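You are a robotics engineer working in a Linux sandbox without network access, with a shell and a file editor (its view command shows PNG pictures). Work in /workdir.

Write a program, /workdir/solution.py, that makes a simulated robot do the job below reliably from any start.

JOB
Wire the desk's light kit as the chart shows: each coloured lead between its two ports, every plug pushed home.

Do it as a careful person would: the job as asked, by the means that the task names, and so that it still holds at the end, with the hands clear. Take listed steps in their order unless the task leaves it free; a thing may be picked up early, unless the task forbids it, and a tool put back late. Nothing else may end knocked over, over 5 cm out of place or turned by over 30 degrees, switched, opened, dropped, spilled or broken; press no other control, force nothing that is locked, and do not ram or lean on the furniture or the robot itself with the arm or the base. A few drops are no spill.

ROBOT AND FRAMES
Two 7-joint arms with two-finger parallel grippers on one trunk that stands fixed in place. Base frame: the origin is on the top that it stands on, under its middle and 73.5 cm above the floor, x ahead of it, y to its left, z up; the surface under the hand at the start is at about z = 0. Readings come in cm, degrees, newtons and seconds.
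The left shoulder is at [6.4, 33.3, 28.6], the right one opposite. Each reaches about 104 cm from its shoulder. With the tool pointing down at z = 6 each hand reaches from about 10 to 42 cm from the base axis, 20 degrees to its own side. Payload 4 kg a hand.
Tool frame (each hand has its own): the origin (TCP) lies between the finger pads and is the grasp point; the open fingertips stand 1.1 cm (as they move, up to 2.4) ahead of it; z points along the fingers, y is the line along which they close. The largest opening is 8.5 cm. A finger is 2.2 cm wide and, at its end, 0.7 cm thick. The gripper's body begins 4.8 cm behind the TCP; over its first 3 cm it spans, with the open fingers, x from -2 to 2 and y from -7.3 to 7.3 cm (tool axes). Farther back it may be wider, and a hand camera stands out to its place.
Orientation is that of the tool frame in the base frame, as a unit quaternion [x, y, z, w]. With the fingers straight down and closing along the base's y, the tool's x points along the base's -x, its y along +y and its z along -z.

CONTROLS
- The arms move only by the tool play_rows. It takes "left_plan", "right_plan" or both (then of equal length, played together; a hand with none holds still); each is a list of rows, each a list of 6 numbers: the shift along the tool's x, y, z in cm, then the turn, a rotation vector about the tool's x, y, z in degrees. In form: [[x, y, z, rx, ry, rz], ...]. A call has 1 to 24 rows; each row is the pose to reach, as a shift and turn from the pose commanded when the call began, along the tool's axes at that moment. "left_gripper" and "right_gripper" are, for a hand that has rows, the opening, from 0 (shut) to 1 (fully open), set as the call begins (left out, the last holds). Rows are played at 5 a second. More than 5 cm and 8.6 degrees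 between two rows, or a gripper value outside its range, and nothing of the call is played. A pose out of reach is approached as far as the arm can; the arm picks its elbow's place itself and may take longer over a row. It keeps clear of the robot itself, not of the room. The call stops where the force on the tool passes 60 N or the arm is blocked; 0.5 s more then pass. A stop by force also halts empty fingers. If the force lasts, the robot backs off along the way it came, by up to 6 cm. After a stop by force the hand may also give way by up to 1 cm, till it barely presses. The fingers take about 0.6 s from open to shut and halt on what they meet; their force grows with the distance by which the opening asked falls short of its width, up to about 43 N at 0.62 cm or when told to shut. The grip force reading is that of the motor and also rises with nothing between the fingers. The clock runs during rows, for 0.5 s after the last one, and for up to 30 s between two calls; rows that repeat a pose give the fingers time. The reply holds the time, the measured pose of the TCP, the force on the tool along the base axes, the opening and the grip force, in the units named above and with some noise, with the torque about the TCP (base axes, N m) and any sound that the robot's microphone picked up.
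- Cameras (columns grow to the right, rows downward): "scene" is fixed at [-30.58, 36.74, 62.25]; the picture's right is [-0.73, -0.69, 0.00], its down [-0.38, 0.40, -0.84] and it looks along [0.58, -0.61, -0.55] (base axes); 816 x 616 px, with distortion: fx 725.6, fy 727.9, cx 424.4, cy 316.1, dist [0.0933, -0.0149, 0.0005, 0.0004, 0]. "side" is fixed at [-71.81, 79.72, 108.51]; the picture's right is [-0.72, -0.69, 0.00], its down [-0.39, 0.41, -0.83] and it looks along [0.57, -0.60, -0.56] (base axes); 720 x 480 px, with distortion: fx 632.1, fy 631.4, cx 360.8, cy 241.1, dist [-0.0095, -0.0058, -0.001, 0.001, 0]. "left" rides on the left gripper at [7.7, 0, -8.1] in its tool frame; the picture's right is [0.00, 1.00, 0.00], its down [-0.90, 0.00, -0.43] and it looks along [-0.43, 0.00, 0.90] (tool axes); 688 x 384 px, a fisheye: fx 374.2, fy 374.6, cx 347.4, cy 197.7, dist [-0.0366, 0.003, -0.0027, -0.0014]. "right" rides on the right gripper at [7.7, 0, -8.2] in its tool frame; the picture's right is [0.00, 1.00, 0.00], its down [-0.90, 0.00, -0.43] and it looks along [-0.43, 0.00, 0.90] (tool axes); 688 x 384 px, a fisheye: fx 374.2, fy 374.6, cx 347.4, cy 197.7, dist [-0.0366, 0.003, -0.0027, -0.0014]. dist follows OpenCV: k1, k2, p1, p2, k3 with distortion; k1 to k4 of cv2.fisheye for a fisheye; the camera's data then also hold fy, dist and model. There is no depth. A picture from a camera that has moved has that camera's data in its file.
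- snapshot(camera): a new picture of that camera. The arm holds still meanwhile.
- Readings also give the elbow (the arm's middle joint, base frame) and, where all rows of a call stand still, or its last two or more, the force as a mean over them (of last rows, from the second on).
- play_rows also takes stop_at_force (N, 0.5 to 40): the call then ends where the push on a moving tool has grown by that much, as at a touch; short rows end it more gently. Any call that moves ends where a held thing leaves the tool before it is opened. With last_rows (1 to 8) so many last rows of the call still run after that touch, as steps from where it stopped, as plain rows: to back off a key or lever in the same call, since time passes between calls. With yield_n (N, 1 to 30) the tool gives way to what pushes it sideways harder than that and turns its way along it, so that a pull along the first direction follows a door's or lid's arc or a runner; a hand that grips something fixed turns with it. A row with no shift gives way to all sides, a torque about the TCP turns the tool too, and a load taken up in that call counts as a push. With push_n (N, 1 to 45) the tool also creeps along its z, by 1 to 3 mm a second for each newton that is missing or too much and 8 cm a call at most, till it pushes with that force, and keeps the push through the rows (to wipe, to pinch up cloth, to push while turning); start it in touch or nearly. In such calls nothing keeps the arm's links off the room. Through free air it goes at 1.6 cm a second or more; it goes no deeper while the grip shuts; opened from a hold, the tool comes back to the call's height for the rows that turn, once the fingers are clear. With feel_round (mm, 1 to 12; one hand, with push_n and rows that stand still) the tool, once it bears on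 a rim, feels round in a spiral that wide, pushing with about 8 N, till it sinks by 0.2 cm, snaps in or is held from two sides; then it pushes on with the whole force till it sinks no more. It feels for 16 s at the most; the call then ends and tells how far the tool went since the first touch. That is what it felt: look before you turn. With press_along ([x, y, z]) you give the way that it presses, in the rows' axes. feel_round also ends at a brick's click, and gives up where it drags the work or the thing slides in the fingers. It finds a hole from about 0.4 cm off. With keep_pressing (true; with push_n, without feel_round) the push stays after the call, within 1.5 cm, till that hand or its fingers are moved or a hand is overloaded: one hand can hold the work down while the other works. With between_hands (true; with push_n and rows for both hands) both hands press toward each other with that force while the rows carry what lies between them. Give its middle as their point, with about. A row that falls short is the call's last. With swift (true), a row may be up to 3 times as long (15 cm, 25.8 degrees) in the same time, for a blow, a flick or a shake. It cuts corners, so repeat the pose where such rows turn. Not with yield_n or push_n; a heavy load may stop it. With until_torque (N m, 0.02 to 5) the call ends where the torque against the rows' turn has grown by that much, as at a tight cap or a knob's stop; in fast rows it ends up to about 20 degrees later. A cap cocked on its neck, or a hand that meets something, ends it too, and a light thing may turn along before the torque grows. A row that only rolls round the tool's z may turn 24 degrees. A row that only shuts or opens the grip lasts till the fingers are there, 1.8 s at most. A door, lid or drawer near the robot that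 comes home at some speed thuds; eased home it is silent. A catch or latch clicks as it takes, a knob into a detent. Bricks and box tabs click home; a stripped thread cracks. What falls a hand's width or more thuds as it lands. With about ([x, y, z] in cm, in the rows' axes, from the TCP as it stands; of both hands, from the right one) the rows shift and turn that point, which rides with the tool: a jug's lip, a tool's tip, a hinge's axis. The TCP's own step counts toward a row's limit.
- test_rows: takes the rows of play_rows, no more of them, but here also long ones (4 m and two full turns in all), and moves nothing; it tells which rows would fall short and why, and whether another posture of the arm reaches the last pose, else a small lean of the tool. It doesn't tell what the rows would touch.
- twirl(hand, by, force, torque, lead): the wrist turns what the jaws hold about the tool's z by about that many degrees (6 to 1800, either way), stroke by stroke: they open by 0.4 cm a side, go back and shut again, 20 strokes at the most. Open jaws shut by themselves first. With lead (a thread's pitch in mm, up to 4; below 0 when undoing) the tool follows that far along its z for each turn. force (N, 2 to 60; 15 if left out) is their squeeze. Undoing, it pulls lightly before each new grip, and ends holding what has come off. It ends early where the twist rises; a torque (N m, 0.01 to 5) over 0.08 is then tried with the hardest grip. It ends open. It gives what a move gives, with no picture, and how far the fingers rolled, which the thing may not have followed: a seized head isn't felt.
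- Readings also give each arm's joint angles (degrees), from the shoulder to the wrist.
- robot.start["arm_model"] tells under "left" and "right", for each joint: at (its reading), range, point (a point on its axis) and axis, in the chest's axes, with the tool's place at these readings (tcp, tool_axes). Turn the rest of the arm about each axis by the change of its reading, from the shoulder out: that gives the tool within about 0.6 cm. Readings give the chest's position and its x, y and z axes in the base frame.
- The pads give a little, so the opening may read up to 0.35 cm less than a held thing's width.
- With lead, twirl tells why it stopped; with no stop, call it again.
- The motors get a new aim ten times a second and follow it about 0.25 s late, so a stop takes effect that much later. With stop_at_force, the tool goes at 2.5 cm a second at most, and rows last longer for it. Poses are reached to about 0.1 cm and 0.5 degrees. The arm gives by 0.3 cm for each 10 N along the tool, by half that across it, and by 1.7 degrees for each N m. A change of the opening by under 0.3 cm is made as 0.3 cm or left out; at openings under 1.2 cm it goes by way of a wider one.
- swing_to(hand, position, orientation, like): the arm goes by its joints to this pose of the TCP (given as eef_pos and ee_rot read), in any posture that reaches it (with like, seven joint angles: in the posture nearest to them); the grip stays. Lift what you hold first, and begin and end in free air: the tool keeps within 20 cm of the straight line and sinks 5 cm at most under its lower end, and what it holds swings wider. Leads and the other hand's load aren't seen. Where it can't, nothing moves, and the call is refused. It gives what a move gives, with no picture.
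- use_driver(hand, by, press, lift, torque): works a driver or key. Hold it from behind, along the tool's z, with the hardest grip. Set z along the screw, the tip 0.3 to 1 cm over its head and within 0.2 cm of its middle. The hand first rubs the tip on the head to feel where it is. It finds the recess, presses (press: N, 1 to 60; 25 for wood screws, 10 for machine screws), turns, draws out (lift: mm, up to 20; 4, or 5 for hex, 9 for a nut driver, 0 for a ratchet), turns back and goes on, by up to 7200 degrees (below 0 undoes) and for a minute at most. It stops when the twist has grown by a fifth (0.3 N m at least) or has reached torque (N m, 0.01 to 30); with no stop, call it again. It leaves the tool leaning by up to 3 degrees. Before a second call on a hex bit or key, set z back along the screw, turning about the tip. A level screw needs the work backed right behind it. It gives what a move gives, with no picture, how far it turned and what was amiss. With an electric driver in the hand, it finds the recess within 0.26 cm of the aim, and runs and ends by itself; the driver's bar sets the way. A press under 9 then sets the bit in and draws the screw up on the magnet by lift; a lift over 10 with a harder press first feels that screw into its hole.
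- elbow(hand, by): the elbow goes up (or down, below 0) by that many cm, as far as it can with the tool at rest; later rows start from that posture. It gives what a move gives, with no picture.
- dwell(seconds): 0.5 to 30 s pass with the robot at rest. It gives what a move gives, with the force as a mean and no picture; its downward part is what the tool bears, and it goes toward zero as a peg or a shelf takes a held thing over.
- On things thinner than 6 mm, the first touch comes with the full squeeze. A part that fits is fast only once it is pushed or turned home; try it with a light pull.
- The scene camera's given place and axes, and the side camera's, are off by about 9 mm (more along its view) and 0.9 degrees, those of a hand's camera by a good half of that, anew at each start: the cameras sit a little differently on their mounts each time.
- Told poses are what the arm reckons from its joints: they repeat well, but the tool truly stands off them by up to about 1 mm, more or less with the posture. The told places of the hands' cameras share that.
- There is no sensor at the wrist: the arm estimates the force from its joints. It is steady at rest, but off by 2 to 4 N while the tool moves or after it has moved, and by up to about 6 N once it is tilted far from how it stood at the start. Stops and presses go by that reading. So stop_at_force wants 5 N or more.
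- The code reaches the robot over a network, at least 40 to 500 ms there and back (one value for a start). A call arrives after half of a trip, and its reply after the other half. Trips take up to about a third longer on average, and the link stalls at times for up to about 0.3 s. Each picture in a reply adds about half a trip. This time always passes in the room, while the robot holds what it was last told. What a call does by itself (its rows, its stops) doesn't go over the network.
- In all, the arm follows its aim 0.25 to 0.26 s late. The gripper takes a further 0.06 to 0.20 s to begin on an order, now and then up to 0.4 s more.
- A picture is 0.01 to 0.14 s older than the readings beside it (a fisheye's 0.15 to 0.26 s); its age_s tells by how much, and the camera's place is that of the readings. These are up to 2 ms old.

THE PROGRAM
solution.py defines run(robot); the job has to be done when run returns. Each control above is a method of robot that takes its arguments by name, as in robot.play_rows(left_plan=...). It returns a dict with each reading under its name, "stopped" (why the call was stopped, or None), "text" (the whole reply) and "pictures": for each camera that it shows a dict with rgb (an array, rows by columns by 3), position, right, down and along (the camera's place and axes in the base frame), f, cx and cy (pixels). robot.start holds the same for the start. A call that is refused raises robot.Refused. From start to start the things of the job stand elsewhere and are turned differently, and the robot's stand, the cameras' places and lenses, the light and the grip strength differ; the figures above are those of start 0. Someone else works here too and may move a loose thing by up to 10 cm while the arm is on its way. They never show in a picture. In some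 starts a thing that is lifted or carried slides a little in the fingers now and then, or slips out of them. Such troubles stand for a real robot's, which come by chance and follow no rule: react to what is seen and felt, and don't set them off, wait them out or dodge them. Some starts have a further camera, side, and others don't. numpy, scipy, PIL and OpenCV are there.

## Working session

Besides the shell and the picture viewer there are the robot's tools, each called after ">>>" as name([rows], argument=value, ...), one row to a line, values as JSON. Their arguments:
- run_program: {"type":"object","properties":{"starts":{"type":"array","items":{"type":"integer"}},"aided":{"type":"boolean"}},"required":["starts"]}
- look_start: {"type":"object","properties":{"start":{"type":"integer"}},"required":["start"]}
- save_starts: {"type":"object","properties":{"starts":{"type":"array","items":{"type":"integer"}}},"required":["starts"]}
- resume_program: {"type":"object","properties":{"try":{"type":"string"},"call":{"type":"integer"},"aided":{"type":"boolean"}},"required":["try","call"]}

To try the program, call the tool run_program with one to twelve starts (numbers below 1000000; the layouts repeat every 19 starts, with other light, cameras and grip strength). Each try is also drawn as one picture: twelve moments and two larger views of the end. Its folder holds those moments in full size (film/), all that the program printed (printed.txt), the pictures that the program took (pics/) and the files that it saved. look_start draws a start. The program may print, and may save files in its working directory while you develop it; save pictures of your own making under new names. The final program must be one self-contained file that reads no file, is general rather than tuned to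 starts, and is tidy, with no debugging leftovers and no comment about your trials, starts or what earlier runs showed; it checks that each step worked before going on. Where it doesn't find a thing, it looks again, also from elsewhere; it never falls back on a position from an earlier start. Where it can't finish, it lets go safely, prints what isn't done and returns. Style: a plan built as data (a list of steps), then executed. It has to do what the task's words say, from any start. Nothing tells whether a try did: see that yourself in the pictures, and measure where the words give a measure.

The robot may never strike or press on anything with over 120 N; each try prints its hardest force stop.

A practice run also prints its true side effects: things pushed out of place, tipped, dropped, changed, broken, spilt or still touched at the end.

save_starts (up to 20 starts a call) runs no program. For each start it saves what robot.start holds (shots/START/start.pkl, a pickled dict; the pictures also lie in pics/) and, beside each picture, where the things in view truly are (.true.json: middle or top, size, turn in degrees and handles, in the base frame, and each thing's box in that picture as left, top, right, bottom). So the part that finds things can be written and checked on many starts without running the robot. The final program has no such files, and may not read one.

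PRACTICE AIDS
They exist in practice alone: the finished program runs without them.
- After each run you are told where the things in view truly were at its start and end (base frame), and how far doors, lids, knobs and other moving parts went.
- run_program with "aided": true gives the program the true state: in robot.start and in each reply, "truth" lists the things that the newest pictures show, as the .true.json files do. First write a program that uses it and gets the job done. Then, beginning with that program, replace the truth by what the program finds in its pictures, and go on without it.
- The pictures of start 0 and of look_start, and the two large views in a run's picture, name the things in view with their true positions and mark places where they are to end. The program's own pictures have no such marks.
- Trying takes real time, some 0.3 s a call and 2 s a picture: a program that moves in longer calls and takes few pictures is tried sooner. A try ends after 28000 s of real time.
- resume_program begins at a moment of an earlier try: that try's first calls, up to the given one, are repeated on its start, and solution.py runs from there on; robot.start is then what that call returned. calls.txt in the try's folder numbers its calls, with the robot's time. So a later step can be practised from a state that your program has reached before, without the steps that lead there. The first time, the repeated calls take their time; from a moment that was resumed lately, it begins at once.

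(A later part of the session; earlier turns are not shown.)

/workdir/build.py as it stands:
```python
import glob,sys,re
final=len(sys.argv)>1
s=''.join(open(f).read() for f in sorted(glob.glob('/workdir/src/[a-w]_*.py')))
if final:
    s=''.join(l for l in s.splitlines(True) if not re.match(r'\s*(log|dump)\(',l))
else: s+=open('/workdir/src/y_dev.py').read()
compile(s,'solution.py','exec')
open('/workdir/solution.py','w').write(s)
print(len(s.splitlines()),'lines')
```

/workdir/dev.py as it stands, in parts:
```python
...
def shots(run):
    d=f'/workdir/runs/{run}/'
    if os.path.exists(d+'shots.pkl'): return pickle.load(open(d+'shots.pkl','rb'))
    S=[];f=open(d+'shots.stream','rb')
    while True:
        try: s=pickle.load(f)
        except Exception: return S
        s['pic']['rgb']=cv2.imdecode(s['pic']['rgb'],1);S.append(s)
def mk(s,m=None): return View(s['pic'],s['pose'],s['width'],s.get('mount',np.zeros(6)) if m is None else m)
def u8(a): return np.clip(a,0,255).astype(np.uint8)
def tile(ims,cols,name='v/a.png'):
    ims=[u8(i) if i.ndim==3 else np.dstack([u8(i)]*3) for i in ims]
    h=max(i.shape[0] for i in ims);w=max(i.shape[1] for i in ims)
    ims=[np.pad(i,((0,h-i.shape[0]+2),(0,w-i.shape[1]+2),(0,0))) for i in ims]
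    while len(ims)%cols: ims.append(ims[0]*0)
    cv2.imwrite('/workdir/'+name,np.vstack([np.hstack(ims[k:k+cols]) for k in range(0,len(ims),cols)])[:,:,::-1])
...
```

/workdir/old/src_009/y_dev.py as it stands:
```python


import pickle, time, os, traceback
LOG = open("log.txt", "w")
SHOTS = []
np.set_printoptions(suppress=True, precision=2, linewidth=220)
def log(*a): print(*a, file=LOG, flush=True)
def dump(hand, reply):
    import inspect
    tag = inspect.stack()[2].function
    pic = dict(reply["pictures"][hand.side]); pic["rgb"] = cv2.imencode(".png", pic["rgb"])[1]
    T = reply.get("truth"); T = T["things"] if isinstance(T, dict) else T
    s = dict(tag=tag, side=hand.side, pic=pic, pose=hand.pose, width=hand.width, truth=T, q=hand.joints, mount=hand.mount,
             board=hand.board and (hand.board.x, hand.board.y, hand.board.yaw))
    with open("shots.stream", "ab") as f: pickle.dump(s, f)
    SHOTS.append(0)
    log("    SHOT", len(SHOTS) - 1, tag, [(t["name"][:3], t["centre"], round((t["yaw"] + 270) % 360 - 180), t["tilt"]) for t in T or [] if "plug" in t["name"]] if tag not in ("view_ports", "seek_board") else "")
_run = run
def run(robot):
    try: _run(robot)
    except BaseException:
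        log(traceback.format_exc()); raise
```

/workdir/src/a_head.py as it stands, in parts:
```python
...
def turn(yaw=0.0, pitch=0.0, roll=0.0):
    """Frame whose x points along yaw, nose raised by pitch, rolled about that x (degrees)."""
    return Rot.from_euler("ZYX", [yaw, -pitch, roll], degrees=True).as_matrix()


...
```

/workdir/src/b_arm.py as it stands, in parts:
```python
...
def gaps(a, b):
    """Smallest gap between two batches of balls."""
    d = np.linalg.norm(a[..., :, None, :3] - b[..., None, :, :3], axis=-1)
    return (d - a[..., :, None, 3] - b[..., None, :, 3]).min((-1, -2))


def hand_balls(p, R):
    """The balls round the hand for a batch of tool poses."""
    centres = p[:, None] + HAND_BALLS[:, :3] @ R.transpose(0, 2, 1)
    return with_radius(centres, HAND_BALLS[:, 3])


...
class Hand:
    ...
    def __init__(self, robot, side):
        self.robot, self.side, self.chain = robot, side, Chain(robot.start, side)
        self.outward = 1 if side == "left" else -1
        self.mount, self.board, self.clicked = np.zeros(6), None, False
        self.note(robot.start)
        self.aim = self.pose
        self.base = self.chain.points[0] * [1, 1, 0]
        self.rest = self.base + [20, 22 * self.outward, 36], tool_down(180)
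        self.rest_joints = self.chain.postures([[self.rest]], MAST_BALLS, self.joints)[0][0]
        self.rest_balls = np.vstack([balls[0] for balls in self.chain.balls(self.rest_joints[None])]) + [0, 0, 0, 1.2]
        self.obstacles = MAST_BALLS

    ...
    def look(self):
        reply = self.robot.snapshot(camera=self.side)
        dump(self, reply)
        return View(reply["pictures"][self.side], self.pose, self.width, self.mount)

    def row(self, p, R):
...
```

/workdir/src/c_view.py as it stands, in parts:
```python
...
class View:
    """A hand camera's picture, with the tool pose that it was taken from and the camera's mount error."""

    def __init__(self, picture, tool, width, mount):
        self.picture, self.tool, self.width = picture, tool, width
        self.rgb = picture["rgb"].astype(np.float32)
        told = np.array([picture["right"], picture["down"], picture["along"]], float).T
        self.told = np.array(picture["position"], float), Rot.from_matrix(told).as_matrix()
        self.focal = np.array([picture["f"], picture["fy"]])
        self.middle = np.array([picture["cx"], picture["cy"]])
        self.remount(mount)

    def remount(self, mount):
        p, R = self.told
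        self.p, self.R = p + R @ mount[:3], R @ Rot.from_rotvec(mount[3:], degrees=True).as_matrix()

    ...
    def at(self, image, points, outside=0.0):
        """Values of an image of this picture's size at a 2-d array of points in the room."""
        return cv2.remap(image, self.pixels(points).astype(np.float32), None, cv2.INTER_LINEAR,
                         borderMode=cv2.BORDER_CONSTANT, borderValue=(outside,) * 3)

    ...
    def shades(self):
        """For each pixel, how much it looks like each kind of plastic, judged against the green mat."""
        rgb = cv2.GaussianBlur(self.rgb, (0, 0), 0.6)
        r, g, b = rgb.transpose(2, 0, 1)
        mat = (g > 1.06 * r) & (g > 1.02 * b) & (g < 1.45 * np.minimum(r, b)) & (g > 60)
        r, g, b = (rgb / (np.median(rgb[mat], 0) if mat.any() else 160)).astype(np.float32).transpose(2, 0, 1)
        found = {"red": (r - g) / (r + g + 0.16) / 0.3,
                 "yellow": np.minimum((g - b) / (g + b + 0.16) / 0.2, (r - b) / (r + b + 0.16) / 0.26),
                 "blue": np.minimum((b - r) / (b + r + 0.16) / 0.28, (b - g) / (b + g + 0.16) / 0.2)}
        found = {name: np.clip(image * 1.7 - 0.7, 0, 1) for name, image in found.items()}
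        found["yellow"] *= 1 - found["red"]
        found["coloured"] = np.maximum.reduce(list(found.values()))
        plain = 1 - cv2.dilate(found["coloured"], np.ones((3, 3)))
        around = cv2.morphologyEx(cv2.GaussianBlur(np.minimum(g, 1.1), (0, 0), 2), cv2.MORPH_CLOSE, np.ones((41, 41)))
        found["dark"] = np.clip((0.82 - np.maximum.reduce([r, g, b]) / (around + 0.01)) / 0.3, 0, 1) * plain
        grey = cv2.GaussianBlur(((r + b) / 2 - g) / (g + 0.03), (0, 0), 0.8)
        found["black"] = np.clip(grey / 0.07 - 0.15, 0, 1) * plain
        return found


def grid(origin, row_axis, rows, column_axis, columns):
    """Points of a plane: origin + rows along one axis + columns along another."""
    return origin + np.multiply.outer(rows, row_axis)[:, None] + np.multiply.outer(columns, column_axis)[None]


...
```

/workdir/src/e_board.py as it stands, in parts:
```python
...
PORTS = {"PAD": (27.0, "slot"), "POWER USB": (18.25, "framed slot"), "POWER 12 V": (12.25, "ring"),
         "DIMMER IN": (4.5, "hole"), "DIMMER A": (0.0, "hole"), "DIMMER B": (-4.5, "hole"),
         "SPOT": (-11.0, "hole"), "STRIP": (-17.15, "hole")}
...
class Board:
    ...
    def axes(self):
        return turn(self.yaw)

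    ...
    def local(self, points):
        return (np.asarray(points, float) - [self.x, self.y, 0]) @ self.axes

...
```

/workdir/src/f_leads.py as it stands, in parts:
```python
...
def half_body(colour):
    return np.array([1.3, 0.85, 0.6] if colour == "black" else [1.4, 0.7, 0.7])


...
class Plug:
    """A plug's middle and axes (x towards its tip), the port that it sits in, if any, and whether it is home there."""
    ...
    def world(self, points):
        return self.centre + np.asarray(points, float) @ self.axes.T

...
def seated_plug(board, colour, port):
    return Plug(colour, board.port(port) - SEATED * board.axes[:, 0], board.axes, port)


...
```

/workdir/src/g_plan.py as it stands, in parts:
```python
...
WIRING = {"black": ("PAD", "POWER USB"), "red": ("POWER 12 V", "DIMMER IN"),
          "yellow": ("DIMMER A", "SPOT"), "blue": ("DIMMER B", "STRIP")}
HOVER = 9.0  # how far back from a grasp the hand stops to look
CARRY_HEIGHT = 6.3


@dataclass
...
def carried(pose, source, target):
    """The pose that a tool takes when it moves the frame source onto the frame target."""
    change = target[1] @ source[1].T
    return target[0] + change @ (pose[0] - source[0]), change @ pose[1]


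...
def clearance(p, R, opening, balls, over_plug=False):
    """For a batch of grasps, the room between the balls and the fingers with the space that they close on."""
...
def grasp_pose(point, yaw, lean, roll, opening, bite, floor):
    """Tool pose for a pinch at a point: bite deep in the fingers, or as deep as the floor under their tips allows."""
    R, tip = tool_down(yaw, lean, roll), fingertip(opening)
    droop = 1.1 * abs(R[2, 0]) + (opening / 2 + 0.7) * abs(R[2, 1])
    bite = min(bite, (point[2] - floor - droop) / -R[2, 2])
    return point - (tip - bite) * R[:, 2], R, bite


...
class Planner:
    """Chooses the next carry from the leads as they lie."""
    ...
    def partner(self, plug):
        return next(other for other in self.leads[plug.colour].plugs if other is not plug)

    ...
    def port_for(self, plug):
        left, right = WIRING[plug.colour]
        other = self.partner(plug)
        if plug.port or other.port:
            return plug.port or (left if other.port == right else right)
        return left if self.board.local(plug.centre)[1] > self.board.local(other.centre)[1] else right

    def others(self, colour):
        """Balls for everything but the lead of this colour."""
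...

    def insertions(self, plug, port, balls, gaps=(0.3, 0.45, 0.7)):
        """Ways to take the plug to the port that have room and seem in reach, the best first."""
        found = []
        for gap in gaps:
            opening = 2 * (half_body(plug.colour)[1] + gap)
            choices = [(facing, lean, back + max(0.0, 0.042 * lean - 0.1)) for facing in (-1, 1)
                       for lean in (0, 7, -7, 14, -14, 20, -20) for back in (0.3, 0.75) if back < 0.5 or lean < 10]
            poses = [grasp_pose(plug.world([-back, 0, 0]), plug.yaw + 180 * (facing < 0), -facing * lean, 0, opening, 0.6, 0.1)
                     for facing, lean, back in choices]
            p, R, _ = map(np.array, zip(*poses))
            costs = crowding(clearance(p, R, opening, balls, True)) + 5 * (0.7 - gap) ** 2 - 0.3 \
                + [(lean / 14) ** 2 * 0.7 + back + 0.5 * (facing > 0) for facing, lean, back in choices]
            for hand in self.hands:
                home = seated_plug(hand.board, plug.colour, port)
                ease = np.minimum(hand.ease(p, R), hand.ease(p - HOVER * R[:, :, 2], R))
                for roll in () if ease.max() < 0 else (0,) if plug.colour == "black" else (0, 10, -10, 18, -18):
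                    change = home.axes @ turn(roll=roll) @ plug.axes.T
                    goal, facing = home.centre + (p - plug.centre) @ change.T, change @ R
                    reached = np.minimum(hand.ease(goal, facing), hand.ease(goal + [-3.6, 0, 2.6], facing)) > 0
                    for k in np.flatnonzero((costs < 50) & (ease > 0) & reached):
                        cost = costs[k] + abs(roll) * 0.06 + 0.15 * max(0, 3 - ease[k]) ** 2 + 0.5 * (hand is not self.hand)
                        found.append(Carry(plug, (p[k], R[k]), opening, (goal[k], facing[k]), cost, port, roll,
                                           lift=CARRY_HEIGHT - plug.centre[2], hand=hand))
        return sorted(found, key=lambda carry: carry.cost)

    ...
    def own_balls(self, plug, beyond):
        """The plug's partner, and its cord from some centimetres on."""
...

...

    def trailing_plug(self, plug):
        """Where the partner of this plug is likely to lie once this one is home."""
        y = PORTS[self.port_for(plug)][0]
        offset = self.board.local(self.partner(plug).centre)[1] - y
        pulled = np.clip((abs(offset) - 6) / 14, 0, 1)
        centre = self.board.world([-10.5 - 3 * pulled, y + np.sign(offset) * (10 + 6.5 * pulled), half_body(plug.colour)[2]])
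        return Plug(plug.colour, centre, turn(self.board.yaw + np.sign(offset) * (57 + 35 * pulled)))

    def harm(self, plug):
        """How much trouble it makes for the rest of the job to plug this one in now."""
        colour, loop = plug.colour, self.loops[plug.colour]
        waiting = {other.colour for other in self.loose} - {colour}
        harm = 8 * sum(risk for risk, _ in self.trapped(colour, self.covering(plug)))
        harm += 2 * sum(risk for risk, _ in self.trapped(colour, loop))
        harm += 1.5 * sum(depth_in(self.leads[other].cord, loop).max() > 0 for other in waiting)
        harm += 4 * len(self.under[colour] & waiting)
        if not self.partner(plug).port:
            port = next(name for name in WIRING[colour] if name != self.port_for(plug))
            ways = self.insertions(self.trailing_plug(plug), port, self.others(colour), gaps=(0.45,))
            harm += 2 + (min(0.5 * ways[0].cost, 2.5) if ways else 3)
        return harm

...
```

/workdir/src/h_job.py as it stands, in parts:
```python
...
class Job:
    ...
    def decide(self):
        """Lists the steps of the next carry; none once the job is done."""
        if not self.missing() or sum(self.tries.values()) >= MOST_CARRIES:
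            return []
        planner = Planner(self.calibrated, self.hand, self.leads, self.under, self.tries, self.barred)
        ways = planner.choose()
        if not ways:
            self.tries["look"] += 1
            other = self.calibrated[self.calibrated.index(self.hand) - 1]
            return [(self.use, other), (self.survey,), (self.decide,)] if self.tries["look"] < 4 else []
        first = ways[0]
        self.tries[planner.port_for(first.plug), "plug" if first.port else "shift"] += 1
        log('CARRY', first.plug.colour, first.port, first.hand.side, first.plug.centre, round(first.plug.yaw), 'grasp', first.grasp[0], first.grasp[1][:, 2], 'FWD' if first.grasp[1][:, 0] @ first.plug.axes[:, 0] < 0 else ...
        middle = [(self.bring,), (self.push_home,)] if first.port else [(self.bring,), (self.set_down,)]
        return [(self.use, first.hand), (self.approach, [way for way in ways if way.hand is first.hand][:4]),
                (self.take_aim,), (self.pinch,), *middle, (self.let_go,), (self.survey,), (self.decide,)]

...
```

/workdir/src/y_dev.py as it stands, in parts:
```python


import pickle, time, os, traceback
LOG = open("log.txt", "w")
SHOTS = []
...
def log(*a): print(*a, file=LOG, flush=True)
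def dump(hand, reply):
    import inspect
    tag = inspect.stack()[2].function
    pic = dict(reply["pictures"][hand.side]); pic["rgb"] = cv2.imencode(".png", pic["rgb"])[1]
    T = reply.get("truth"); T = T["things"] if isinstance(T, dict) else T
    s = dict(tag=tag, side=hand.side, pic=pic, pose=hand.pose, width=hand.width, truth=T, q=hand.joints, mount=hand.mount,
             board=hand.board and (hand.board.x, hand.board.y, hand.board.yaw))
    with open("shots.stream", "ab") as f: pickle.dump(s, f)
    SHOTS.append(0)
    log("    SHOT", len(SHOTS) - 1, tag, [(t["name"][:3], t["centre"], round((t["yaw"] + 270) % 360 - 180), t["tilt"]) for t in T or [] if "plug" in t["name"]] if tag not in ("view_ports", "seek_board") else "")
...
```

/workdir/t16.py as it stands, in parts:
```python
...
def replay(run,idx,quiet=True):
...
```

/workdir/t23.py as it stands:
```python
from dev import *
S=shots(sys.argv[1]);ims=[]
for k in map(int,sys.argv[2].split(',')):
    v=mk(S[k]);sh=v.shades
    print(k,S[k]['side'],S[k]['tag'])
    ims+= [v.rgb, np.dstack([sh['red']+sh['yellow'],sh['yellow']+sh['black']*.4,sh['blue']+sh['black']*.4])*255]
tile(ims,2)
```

```bash
cd /workdir && grep -n "SHOT.*survey\|CARRY" runs/014_start129/log.txt | cut -c1-110 | sed -n 24,60p; cat > t25.py <<'E'
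from t16 import *
run=sys.argv[1];idx=list(map(int,sys.argv[2].split(',')))
J,V,S=replay(run,idx)
P=Planner(J.hands,J.hand,J.leads,J.under,Counter(),[])
for plug in P.loose:
    port=P.port_for(plug);balls=np.vstack([P.others(plug.colour),P.own_balls(plug,4)])
    print(plug.colour,port,plug.centre,plug.yaw)
    opening=2.3
    for facing in(-1,1):
      for lean in(-30,-20,-14,-7,0,7,14,20,30):
        p,R,_=grasp_pose(plug.world([-.3-max(0,.042*lean-.1),0,0]),plug.yaw+180*(facing<0),-facing*lean,0,opening,.6,.1)
        s=f'{facing:2d} {lean:3d} room {clearance(p[None],R[None],opening,balls,True)[0]:.1f}'
        for h in J.hands:
            def parts(p,R):
                span=np.linalg.norm(p-R[:,2]*h.chain.wrist-h.chain.points[1]);return '%.0f/%.1f'%(span,gaps(hand_balls(p[None],R[None]),h.obstacles)[0])
            s+=f' | {h.side[0]} g {parts(p,R)} h {parts(p-9*R[:,2],R)} goal'
            home=seated_plug(h.board,plug.colour,port)
            for roll in (-18,0,18):
                g=carried((p,R),(plug.centre,plug.axes),(home.centre,home.axes@turn(roll=roll)));s+=' '+parts(*g)+','+parts(g[0]+[-3.6,0,2.6],g[1]).split('/')[1]
        print(s)
E
```

```text
590:CARRY blue None left [ 23.49 -25.59   0.7 ] 66 grasp [ 19.14 -36.43   2.42] [ 0.  0. -1.] FWD goal [ 17.01
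618:    SHOT 42 survey []
620:    SHOT 43 survey []
650:CARRY blue DIMMER B left [ 20.03 -27.04   0.7 ] 71 grasp [ 19.93 -27.32   2.47] [ 0.  0. -1.] REV goal [ 2
681:    SHOT 46 survey []
683:    SHOT 47 survey []
710:CARRY yellow DIMMER A left [ 17.63 -18.91   0.7 ] 59 grasp [ 17.12 -19.74   2.59] [ 0.06  0.1  -0.99] REV 
741:    SHOT 50 survey []
743:    SHOT 51 survey []
761:CARRY blue None left [ 21.2  -42.23   0.7 ] -60 grasp [ 21.   -41.87   2.68] [ 0.1  -0.18 -0.98] REV goal 
786:    SHOT 53 survey []
788:    SHOT 54 survey []
806:CARRY blue None left [ 16.46 -43.3    0.7 ] -87 grasp [ 16.92 -42.78   3.  ] [-0.19 -0.22 -0.96] REV goal 
831:    SHOT 56 survey []
833:    SHOT 57 survey []
852:CARRY blue None left [ 14.28 -42.     0.7 ] -88 grasp [ 14.76 -41.49   3.  ] [-0.2  -0.21 -0.96] REV goal 
877:    SHOT 59 survey []
879:    SHOT 60 survey []
897:CARRY blue None left [ 15.36 -43.07   0.7 ] -91 grasp [ 15.86 -42.58   3.  ] [-0.21 -0.2  -0.96] REV goal 
922:    SHOT 62 survey []
924:    SHOT 63 survey []
947:    SHOT 64 survey []
949:    SHOT 65 survey []
968:CARRY blue None left [ 13.53 -41.85   0.7 ] -91 grasp [ 14.03 -41.35   3.  ] [-0.21 -0.2  -0.96] REV goal 
997:    SHOT 67 survey []
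999:    SHOT 68 survey []
1021:    SHOT 69 survey []
1023:    SHOT 70 survey []
1041:CARRY blue None left [ 14.42 -42.93   0.7 ] -95 grasp [ 14.95 -42.47   3.  ] [-0.22 -0.19 -0.96] REV goal
1055:    SHOT 71 survey []
1057:    SHOT 72 survey []
1079:    SHOT 73 survey []
1081:    SHOT 74 survey []
```

```bash
cd /workdir && python t25.py 014_start129 50,51; python t25.py 014_start129 53,54;  python t25.py 014_start129 73,74
```

```text
blue STRIP [ 21.2  -42.23   0.7 ] -60.43998782571061
-1 -30 room 1.8 | l g 61/-2.7 h 58/-1.5 goal 63/-6.0,-7.2 72/-5.0,-6.8 80/2.2,0.6 | r g 9/24.5 h 14/20.7 goal 6/24.6,23.6 7/32.8,31.4 14/35.0,33.8
-1 -20 room 1.6 | l g 66/-1.8 h 64/-1.2 goal 63/-1.1,-4.2 72/-1.4,-4.1 82/4.4,1.8 | r g 10/29.3 h 15/27.6 goal 11/26.5,25.1 11/33.5,32.0 17/35.8,34.5
-1 -14 room 1.2 | l g 69/0.1 h 68/-0.1 goal 63/1.9,-1.3 73/1.7,-1.2 82/3.4,2.8 | r g 12/30.5 h 16/29.9 goal 14/28.3,26.5 14/33.9,32.4 19/36.2,34.9
-1  -7 room 0.7 | l g 73/2.9 h 73/2.4 goal 64/3.7,0.3 74/4.6,1.8 83/0.5,1.2 | r g 15/32.0 h 19/32.6 goal 18/30.7,28.7 18/34.4,32.8 22/36.7,35.3
-1   0 room 0.2 | l g 77/4.3 h 78/2.0 goal 65/5.2,1.9 74/5.6,3.2 84/-0.7,-1.8 | r g 18/33.5 h 22/35.3 goal 21/32.4,31.2 22/34.9,33.3 25/37.2,35.7
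-1   7 room -0.1 | l g 80/2.5 h 83/-3.0 goal 66/6.6,3.4 76/6.1,4.2 85/0.3,-2.9 | r g 21/35.0 h 26/37.9 goal 25/32.9,31.6 25/35.3,33.6 28/37.6,36.0
-1  14 room -0.3 | l g 84/0.2 h 87/-7.5 goal 67/8.1,4.7 77/7.7,5.5 86/2.8,-1.2 | r g 24/36.5 h 29/40.4 goal 28/33.5,31.9 28/35.7,34.0 31/37.9,36.3
-1  20 room -0.3 | l g 87/-1.3 h 91/-4.3 goal 69/9.4,5.9 78/9.7,6.6 87/5.5,1.4 | r g 27/37.8 h 32/42.5 goal 31/34.1,32.3 31/36.0,34.2 34/38.2,36.6
-1  30 room -0.3 | l g 92/0.2 h 96/-1.5 goal 72/11.6,8.1 80/12.3,8.7 88/9.2,5.9 | r g 32/40.0 h 37/45.3 goal 36/34.9,32.9 36/36.6,34.7 38/38.6,36.9
 1 -30 room 1.8 | l g 61/-2.7 h 58/-1.5 goal 63/-6.0,-7.2 72/-5.0,-6.8 80/0.0,-1.5 | r g 9/24.5 h 14/20.7 goal 6/24.6,23.6 7/31.1,31.3 14/35.0,33.8
 1 -20 room 1.6 | l g 66/-1.8 h 64/-2.5 goal 63/-1.1,-4.2 72/-1.4,-4.1 82/2.3,-0.2 | r g 10/27.5 h 15/26.2 goal 11/26.5,25.1 11/32.2,32.0 17/35.8,34.5
 1 -14 room 1.2 | l g 69/-0.7 h 68/-2.7 goal 63/1.0,-2.6 73/1.1,-2.3 82/3.4,1.0 | r g 12/29.4 h 16/28.3 goal 14/27.8,26.5 14/33.0,32.4 19/36.2,34.9
 1  -7 room 0.7 | l g 73/1.0 h 73/-1.3 goal 64/2.7,-1.1 74/3.1,-0.6 83/0.5,1.2 | r g 15/30.5 h 19/30.7 goal 18/28.6,28.3 18/33.9,32.8 22/36.7,35.3
 1   0 room 0.2 | l g 77/2.6 h 78/1.1 goal 65/3.8,0.1 74/4.6,1.2 84/-0.7,-1.8 | r g 18/31.8 h 22/33.2 goal 21/29.6,29.0 22/34.9,33.3 25/37.2,35.7
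 1   7 room -0.1 | l g 80/2.5 h 83/-3.0 goal 66/4.8,1.4 76/5.7,2.7 85/0.3,-2.9 | r g 21/33.1 h 26/35.7 goal 25/30.6,29.9 25/35.3,33.6 28/37.6,36.0
 1  14 room -0.3 | l g 84/0.2 h 87/-7.5 goal 67/6.0,2.7 77/6.8,3.9 86/2.8,-1.2 | r g 24/34.3 h 29/38.0 goal 28/31.7,30.9 28/35.7,34.0 31/37.9,36.3
 1  20 room -0.3 | l g 87/-1.3 h 91/-4.3 goal 69/7.1,3.9 78/7.9,4.8 87/5.5,1.4 | r g 27/35.5 h 32/40.0 goal 31/32.7,31.8 31/36.0,34.2 34/38.2,36.6
 1  30 room -0.3 | l g 92/0.2 h 96/-1.5 goal 72/9.1,5.8 80/9.9,6.5 88/9.2,5.9 | r g 32/37.5 h 37/43.3 goal 36/34.0,32.9 36/36.6,34.7 38/38.6,36.9
blue STRIP [ 16.46 -43.3    0.7 ] -86.87445428262777
-1 -30 room -0.3 | l g 60/0.0 h 57/-2.3 goal 63/-6.0,-7.2 72/-5.0,-6.8 80/2.2,0.6 | r g 12/25.0 h 17/22.1 goal 6/24.6,23.6 7/32.8,31.4 14/35.0,33.8
-1 -20 room 0.6 | l g 66/-1.3 h 64/-1.0 goal 63/-1.1,-4.2 72/-1.4,-4.1 82/4.4,1.8 | r g 10/29.0 h 16/27.4 goal 11/26.5,25.1 11/33.5,32.0 17/35.8,34.5
-1 -14 room 1.6 | l g 69/-0.9 h 68/-0.6 goal 63/1.9,-1.3 73/1.7,-1.2 82/3.4,2.8 | r g 11/30.2 h 16/29.6 goal 14/28.3,26.5 14/33.9,32.4 19/36.2,34.9
-1  -7 room 2.6 | l g 73/0.7 h 73/0.8 goal 64/3.7,0.3 74/4.6,1.8 83/0.5,1.2 | r g 12/31.6 h 18/32.3 goal 18/30.7,28.7 18/34.4,32.8 22/36.7,35.3
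-1   0 room 3.0 | l g 77/2.7 h 78/2.5 goal 65/5.2,1.9 74/5.6,3.2 84/-0.7,-1.8 | r g 15/33.1 h 20/34.9 goal 21/32.4,31.2 22/34.9,33.3 25/37.2,35.7
-1   7 room 3.0 | l g 81/3.2 h 83/0.8 goal 66/6.6,3.4 76/6.1,4.2 85/0.3,-2.9 | r g 18/34.6 h 23/37.5 goal 25/32.9,31.6 25/35.3,33.6 28/37.6,36.0
-1  14 room 3.0 | l g 85/3.4 h 88/-1.7 goal 67/8.1,4.7 77/7.7,5.5 86/2.8,-1.2 | r g 21/36.0 h 26/40.0 goal 28/33.5,31.9 28/35.7,34.0 31/37.9,36.3
-1  20 room 3.0 | l g 88/2.8 h 91/-0.9 goal 69/9.4,5.9 78/9.7,6.6 87/5.5,1.4 | r g 23/37.3 h 28/42.0 goal 31/34.1,32.3 31/36.0,34.2 34/38.2,36.6
-1  30 room 3.0 | l g 92/4.3 h 97/2.2 goal 72/11.6,8.1 80/12.3,8.7 88/9.2,5.9 | r g 27/39.5 h 33/44.7 goal 36/34.9,32.9 36/36.6,34.7 38/38.6,36.9
 1 -30 room -0.3 | l g 60/-0.1 h 57/-2.2 goal 63/-6.0,-7.2 72/-5.0,-6.8 80/0.0,-1.5 | r g 12/24.0 h 17/22.1 goal 6/24.6,23.6 7/31.1,31.3 14/35.0,33.8
 1 -20 room 0.6 | l g 66/-1.3 h 64/-1.0 goal 63/-1.1,-4.2 72/-1.4,-4.1 82/2.3,-0.2 | r g 10/26.9 h 16/26.1 goal 11/26.5,25.1 11/32.2,32.0 17/35.8,34.5
 1 -14 room 1.6 | l g 69/-1.1 h 68/-1.7 goal 63/1.0,-2.6 73/1.1,-2.3 82/3.4,1.0 | r g 11/28.8 h 16/28.0 goal 14/27.8,26.5 14/33.0,32.4 19/36.2,34.9
 1  -7 room 2.6 | l g 73/-0.4 h 73/-2.3 goal 64/2.7,-1.1 74/3.1,-0.6 83/0.5,1.2 | r g 12/30.2 h 18/30.4 goal 18/28.6,28.3 18/33.9,32.8 22/36.7,35.3
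 1   0 room 3.0 | l g 77/0.3 h 78/-1.4 goal 65/3.8,0.1 74/4.6,1.2 84/-0.7,-1.8 | r g 15/31.4 h 20/32.9 goal 21/29.6,29.0 22/34.9,33.3 25/37.2,35.7
 1   7 room 3.0 | l g 81/1.3 h 83/0.6 goal 66/4.8,1.4 76/5.7,2.7 85/0.3,-2.9 | r g 18/32.7 h 23/35.3 goal 25/30.6,29.9 25/35.3,33.6 28/37.6,36.0
 1  14 room 3.0 | l g 85/2.7 h 88/-1.7 goal 67/6.0,2.7 77/6.8,3.9 86/2.8,-1.2 | r g 21/33.9 h 26/37.6 goal 28/31.7,30.9 28/35.7,34.0 31/37.9,36.3
 1  20 room 3.0 | l g 88/2.8 h 91/-0.9 goal 69/7.1,3.9 78/7.9,4.8 87/5.5,1.4 | r g 23/35.0 h 28/39.6 goal 31/32.7,31.8 31/36.0,34.2 34/38.2,36.6
 1  30 room 3.0 | l g 92/4.3 h 97/2.2 goal 72/9.1,5.8 80/9.9,6.5 88/9.2,5.9 | r g 27/37.0 h 33/42.8 goal 36/34.0,32.9 36/36.6,34.7 38/38.6,36.9
blue STRIP [ 14.43 -42.95   0.7 ] -93.89664623626291
-1 -30 room -0.3 | l g 60/-1.0 h 56/-3.3 goal 63/-6.0,-7.2 72/-5.0,-6.8 80/2.2,0.6 | r g 12/24.7 h 18/22.3 goal 6/24.6,23.6 7/32.8,31.4 14/35.0,33.8
-1 -20 room -0.3 | l g 65/-1.8 h 63/-2.3 goal 63/-1.1,-4.2 72/-1.4,-4.1 82/4.4,1.8 | r g 10/28.5 h 16/27.0 goal 11/26.5,25.1 11/33.5,32.0 17/35.8,34.5
-1 -14 room 0.0 | l g 69/-1.9 h 68/-1.8 goal 63/1.9,-1.3 73/1.7,-1.2 82/3.4,2.8 | r g 10/29.6 h 16/29.1 goal 14/28.3,26.5 14/33.9,32.4 19/36.2,34.9
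-1  -7 room 1.0 | l g 73/-0.7 h 73/-0.7 goal 64/3.7,0.3 74/4.6,1.8 83/0.5,1.2 | r g 11/30.9 h 17/31.7 goal 18/30.7,28.7 18/34.4,32.8 22/36.7,35.3
-1   0 room 2.0 | l g 77/1.5 h 78/1.2 goal 65/5.2,1.9 74/5.6,3.2 84/-0.7,-1.8 | r g 13/32.4 h 19/34.3 goal 21/32.4,31.2 22/34.9,33.3 25/37.2,35.7
-1   7 room 2.8 | l g 80/1.8 h 82/2.1 goal 66/6.6,3.4 76/6.1,4.2 85/0.3,-2.9 | r g 16/33.8 h 21/36.8 goal 25/32.9,31.6 25/35.3,33.6 28/37.6,36.0
-1  14 room 3.0 | l g 84/2.4 h 87/0.2 goal 67/8.1,4.7 77/7.7,5.5 86/2.8,-1.2 | r g 19/35.3 h 24/39.2 goal 28/33.5,31.9 28/35.7,34.0 31/37.9,36.3
-1  20 room 3.0 | l g 87/3.1 h 91/0.9 goal 69/9.4,5.9 78/9.7,6.6 87/5.5,1.4 | r g 21/36.5 h 27/41.2 goal 31/34.1,32.3 31/36.0,34.2 34/38.2,36.6
-1  30 room 3.0 | l g 92/4.5 h 97/5.7 goal 72/11.6,8.1 80/12.3,8.7 88/9.2,5.9 | r g 26/38.6 h 31/43.6 goal 36/34.9,32.9 36/36.6,34.7 38/38.6,36.9
 1 -30 room -0.3 | l g 60/-1.0 h 56/-3.3 goal 63/-6.0,-7.2 72/-5.0,-6.8 80/0.0,-1.5 | r g 12/23.3 h 18/21.7 goal 6/24.6,23.6 7/31.1,31.3 14/35.0,33.8
 1 -20 room -0.3 | l g 65/-1.8 h 63/-2.3 goal 63/-1.1,-4.2 72/-1.4,-4.1 82/2.3,-0.2 | r g 10/26.2 h 16/25.7 goal 11/26.5,25.1 11/32.2,32.0 17/35.8,34.5
 1 -14 room 0.0 | l g 69/-1.9 h 68/-1.8 goal 63/1.0,-2.6 73/1.1,-2.3 82/3.4,1.0 | r g 10/28.0 h 16/27.5 goal 14/27.8,26.5 14/33.0,32.4 19/36.2,34.9
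 1  -7 room 1.0 | l g 73/-1.4 h 73/-3.1 goal 64/2.7,-1.1 74/3.1,-0.6 83/0.5,1.2 | r g 11/29.6 h 17/29.9 goal 18/28.6,28.3 18/33.9,32.8 22/36.7,35.3
 1   0 room 2.0 | l g 77/-1.1 h 78/-2.8 goal 65/3.8,0.1 74/4.6,1.2 84/-0.7,-1.8 | r g 13/30.8 h 19/32.2 goal 21/29.6,29.0 22/34.9,33.3 25/37.2,35.7
 1   7 room 2.8 | l g 80/-0.2 h 82/-1.1 goal 66/4.8,1.4 76/5.7,2.7 85/0.3,-2.9 | r g 16/32.0 h 21/34.6 goal 25/30.6,29.9 25/35.3,33.6 28/37.6,36.0
 1  14 room 3.0 | l g 84/1.1 h 87/0.2 goal 67/6.0,2.7 77/6.8,3.9 86/2.8,-1.2 | r g 19/33.2 h 24/36.8 goal 28/31.7,30.9 28/35.7,34.0 31/37.9,36.3
 1  20 room 3.0 | l g 87/2.0 h 91/0.9 goal 69/7.1,3.9 78/7.9,4.8 87/5.5,1.4 | r g 21/34.3 h 27/38.8 goal 31/32.7,31.8 31/36.0,34.2 34/38.2,36.6
 1  30 room 3.0 | l g 92/2.9 h 97/5.7 goal 72/9.1,5.8 80/9.9,6.5 88/9.2,5.9 | r g 26/36.2 h 31/41.9 goal 36/34.0,32.9 36/36.6,34.7 38/38.6,36.9
```

```bash
cd /workdir && cp -r src old/src_014 && python - <<'E'
import re
def sub(f,a,b):
    s=open(f).read();assert s.count(a)==1,(f,a,s.count(a));open(f,'w').write(s.replace(a,b))
sub('src/c_view.py','''    """A hand camera's picture, with the tool pose that it was taken from and the camera's mount error."""

    def __init__(self, picture, tool, width, mount):''','''    """A hand camera's picture, with the tool's pose, the camera's mount error and the colours that it saw on the mat."""

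    def __init__(self, picture, tool, width, mount, mat_colours):''')
sub('src/c_view.py','''        self.remount(mount)

    def remount''','''        self.remount(mount)
        mat = grid(np.zeros(3), [1, 0, 0], np.arange(12, 26), [0, 1, 0], np.arange(-40, 10))
        self.mat_colours = np.vstack([mat_colours, self.at(self.rgb, mat)[self.at(self.open_sight, mat) > 0.99]])

    def remount''')
sub('src/c_view.py','''        r, g, b = rgb.transpose(2, 0, 1)
        mat = (g > 1.06 * r) & (g > 1.02 * b) & (g < 1.45 * np.minimum(r, b)) & (g > 60)
        r, g, b = (rgb / (np.median(rgb[mat], 0) if mat.any() else 160)).astype(np.float32).transpose(2, 0, 1)
''','''        rgb = rgb / np.median(self.mat_colours, 0)
        mat = (rgb.max(2) < 1.07 * rgb.min(2)) & (rgb.min(2) > 0.4)
        r, g, b = (rgb / (np.median(rgb[mat], 0) if mat.any() else 1)).astype(np.float32).transpose(2, 0, 1)
''')
sub('src/b_arm.py','''        return View(reply["pictures"][self.side], self.pose, self.width, self.mount)
''','''        view = View(reply["pictures"][self.side], self.pose, self.width, self.mount, self.mat_colours)
        self.mat_colours = view.mat_colours
        return view
''')
sub('src/b_arm.py','''        self.mount, self.board, self.clicked = np.zeros(6), None, False
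''','''        self.mount, self.mat_colours, self.board, self.clicked = np.zeros(6), np.zeros((0, 3)), None, False
''')
sub('dev.py',"s.get('mount',np.zeros(6)) if m is None else m)","s.get('mount',np.zeros(6)) if m is None else m,s.get('mat',np.array([[160,182,160.]])))")
sub('src/y_dev.py',"mount=hand.mount,","mount=hand.mount, mat=np.tile(np.median(hand.mat_colours, 0), (3000, 1)).astype(np.float16) if len(hand.mat_colours) else hand.mat_colours,")
sub('src/g_plan.py','''                       for lean in (0, 7, -7, 14, -14, 20, -20) for back in (0.3, 0.75) if back < 0.5 or lean < 10]''',
'''                       for lean in LEANS for back in (0.3, 0.75) if back < 0.5 or lean < 10]''')
sub('src/g_plan.py','''CARRY_HEIGHT = 6.3
''','''CARRY_HEIGHT = 6.3
LEANS = (0, 4, -4, 7, -7, 10, -10, 14, -14, 17, -17, 20, -20)  # of the hand towards the tip of a plug that it takes
''')
sub('src/g_plan.py','''    def trailing_plug(self, plug):
        """Where the partner of this plug is likely to lie once this one is home."""
        y = PORTS[self.port_for(plug)][0]
        offset = self.board.local(self.partner(plug).centre)[1] - y
        pulled = np.clip((abs(offset) - 6) / 14, 0, 1)
        centre = self.board.world([-10.5 - 3 * pulled, y + np.sign(offset) * (10 + 6.5 * pulled), half_body(plug.colour)[2]])
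        return Plug(plug.colour, centre, turn(self.board.yaw + np.sign(offset) * (57 + 35 * pulled)))
''','''    def ways_after(self, plug, balls, nearer=0.0, wider=0.0):
        """Ways for the partner of this plug from where it is likely to lie, or near there, once this one is home."""
        y = PORTS[self.port_for(plug)][0]
        offset = self.board.local(self.partner(plug).centre)[1] - y
        side, pulled = np.sign(offset), np.clip((abs(offset) - 6) / 14, 0, 1)
        centre = [-10.5 - (3 - nearer) * pulled, y + side * (10 + 6.5 * pulled + wider), half_body(plug.colour)[2]]
        axes = turn(self.board.yaw + side * (57 + (35 - 5 * nearer) * pulled))
        port = next(name for name in WIRING[plug.colour] if name != self.port_for(plug))
        return self.insertions(Plug(plug.colour, self.board.world(centre), axes), port, balls, gaps=(0.45,))

    def stranding(self, plug):
        """How likely it is that plugging this one in first drags its partner to where no arm can take it."""
        return np.mean([not self.ways_after(plug, self.fixed, *off) for off in ((0, 0), (4, 0), (0, 2), (4, 2))])
''')
sub('src/g_plan.py','''            port = next(name for name in WIRING[colour] if name != self.port_for(plug))
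            ways = self.insertions(self.trailing_plug(plug), port, self.others(colour), gaps=(0.45,))
            harm += 2 + (min(0.5 * ways[0].cost, 2.5) if ways else 3)
''','''            ways = self.ways_after(plug, self.others(colour))
            harm += 2 + (min(0.5 * ways[0].cost, 2.5) if ways else 3)
            harm += 14 * max(0.0, self.stranding(plug) - self.stranding(self.partner(plug)))
''')
E
python t23.py 014_start119 47,51,52; python t16.py 014_start119 51,52 v | grep port
cat > t26.py <<'E'
from t16 import *
for run in sys.argv[1:]:
    S=shots(run);idx=[k for k,s in enumerate(S) if s['tag']=='survey'][:2]
    J,V,S=replay(run,idx)
    P=Planner(J.hands,J.hand,J.leads,J.under,Counter(),[])
    print(run,round(J.hand.board.y),[(P.port_for(p),P.stranding(p)) for p in P.loose if P.stranding(p)])
E
python t26.py $(cd runs; ls -d 014* 010*)
```

```text
47 left survey
51 right survey
52 right survey
   port PAD 0.76 -0.23 False
   port POWER USB 0.83 -0.06 False
   port POWER 12 V 0.95 0.01 False
   port DIMMER IN 0.96 0.0 False
   port DIMMER A 0.93 0.09 False
   port SPOT 0.94 0.12 False
   port DIMMER B 0.95 0.01 False
   port STRIP 0.95 -0.01 False
010_start103 -26 []
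010_start104 -11 []
010_start105 -11 []
010_start106 -21 []
010_start107 -31 []
010_start108 -11 []
010_start109 -16 []
010_start110 -21 [('DIMMER A', np.float64(0.5)), ('DIMMER B', np.float64(0.5))]
010_start111 -11 []
010_start112 -11 []
010_start113 -21 []
014_start114 -16 []
014_start115 -11 []
014_start116 -11 []
014_start117 -11 []
014_start118 -11 []
014_start119 -11 []
014_start120 -11 []
014_start121 -11 []
014_start122 -26 []
014_start125 -21 []
014_start129 -21 [('DIMMER A', np.float64(0.5)), ('DIMMER B', np.float64(0.5))]
014_start132 -21 []
```

View /workdir/v/a.png

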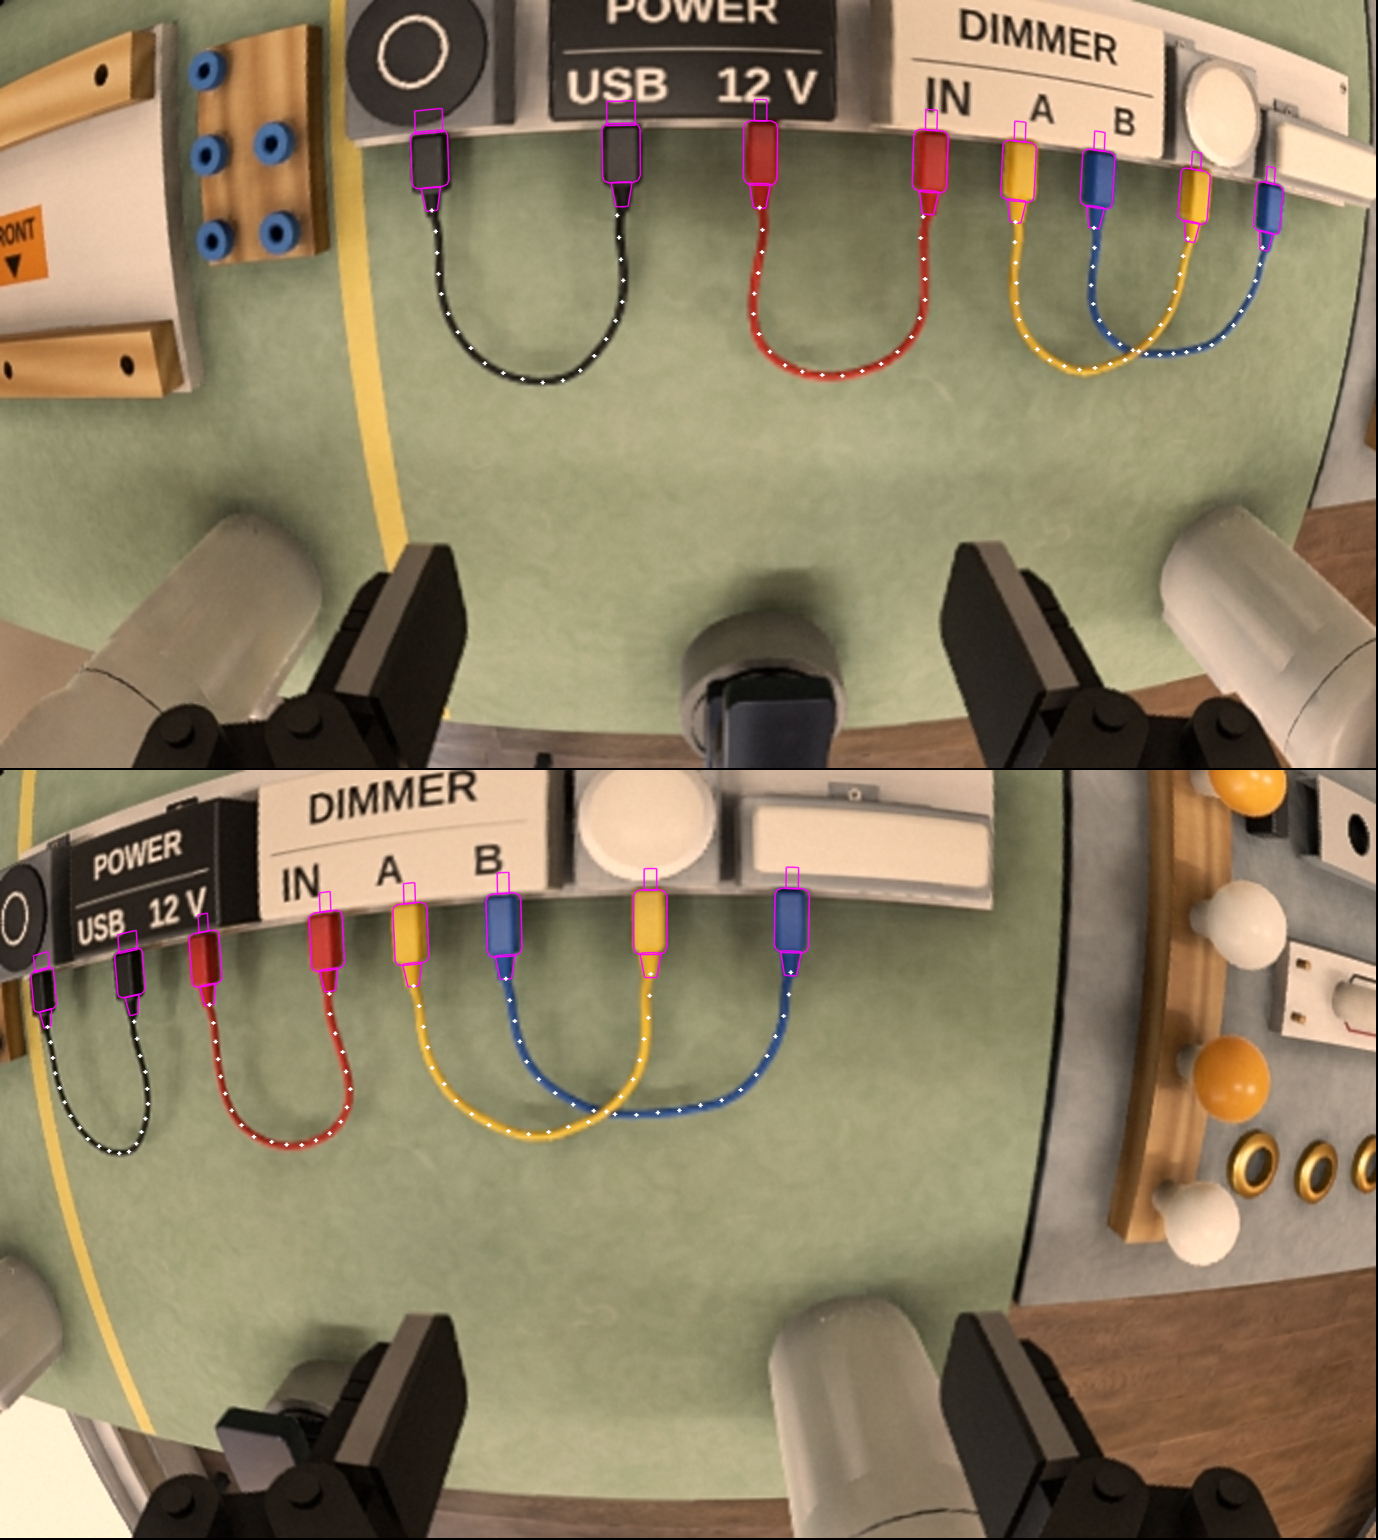

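```bash
cd /workdir && grep -n "SHOT.*survey\|CARRY" runs/014_start129/log.txt | cut -c1-70 | sed -n 16,26p; for i in 32,33 36,37 50,51; do python t16.py 014_start129 $i; done
```

```text
433:    SHOT 32 survey []
435:    SHOT 33 survey []
466:CARRY yellow SPOT right [ 18.91 -48.18   0.7 ] -73 grasp [ 18.82 -
501:    SHOT 36 survey []
503:    SHOT 37 survey []
532:CARRY blue None left [ 24.79 -24.67   0.7 ] 75 grasp [ 21.04 -36.3
558:    SHOT 39 survey []
560:    SHOT 40 survey []
590:CARRY blue None left [ 23.49 -25.59   0.7 ] 66 grasp [ 19.14 -36.4
618:    SHOT 42 survey []
620:    SHOT 43 survey []
  rank yellow SPOT [ 18.91 -48.19   0.7 ] -73 0.98 harm 5.8 way 2.1
  rank yellow DIMMER A [ 18.95 -23.66   0.7 ] 73 0.98 harm 17.7 way 0.0
  rank blue STRIP [ 25.78 -49.18   0.7 ] -72 0.99 harm 6.4 way None
  rank blue DIMMER B [ 24.88 -24.65   0.7 ] 75 0.98 harm 22.7 way None
1.100034475326538 {'black': set(), 'red': set(), 'yellow': set(), 'blue': set()}
-> yellow SPOT right [ 18.82 -47.89   2.69] [-0.08  0.28 -0.96] [ 25.75 -31.92   5.69] None 2.5 2.8 0 [-101.   34.  -58.  128.   26.   52.  -49.]
-> yellow SPOT right [ 18.82 -47.89   2.7 ] [-0.1   0.33 -0.94] [ 25.75 -31.92   5.7 ] None 2.8 2.8 0 [-81.  26. -28. 125.   7.  50. -25.]
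-> yellow SPOT right [ 18.82 -47.9    2.67] [-0.07  0.23 -0.97] [ 25.76 -31.92   5.67] None 2.8 2.8 0 [-103.   32.  -62.  131.   28.   49.  -53.]
  rank yellow DIMMER A [ 17.6  -19.11   0.7 ] 59 0.97 harm 11.5 way 2.3
  rank blue STRIP [ 25.71 -49.02   0.7 ] -71 0.99 harm 10.5 way None
  rank blue DIMMER B [ 24.79 -24.67   0.7 ] 75 0.98 harm 17.5 way None
1.7165756225585938 {'black': set(), 'red': set(), 'yellow': set(), 'blue': {'yellow'}}
-> blue None left [ 21.05 -36.3    2.58] [ 0.02 -0.17 -0.98] [ 19.39 -37.14   2.73] [ 21.1  -36.71   0.22] 16.7 1.7 0.0 [75. 55. -6. 55.  4. 60.  4.]
-> blue None left [ 21.05 -36.3    2.58] [ 0.02 -0.17 -0.98] [ 19.39 -37.14   2.73] [ 21.1  -36.71   0.22] 17.1 1.7 0.0 [ 61.  62. -46.  54.  43.  67. 165.]
-> blue None left [ 21.46 -40.27   2.58] [ 0.04 -0.17 -0.98] [ 20.57 -40.95   2.73] [ 21.57 -40.67   0.22] 19.5 1.7 0.0 [ 73.  63. -17.  39.  17.  69. -10.]
  rank blue STRIP [ 21.21 -42.24   0.7 ] -60 0.99 harm 0.0 way 2.7
0.11743927001953125 {'black': set(), 'red': set(), 'yellow': set(), 'blue': {'yellow'}}
-> blue STRIP left [ 20.73 -41.39   2.59] [ 0.06 -0.11 -0.99] [ 25.14 -37.83   5.56] None 4.8 2.8 -10 [ 77.  72. -23.  19.  24.  84. -24.]
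```

```bash
cd /workdir && python - <<'E'
def sub(f,a,b):
    s=open(f).read();assert s.count(a)==1,(f,a,s.count(a));open(f,'w').write(s.replace(a,b))
sub('src/h_job.py','''        middle = [(self.bring,)''','''        log('RIGID', (lambda x: (x[0], round(np.degrees(np.arctan2(x[1][1, 0], x[1][0, 0])))))(carried((first.plug.centre, first.plug.axes), first.grasp, first.goal)), bool(planner.partner(first.plug).port), first.lift) if not first.port else 0
        middle = [(self.bring,)''')
E
python build.py
```

```text
1397 lines
```

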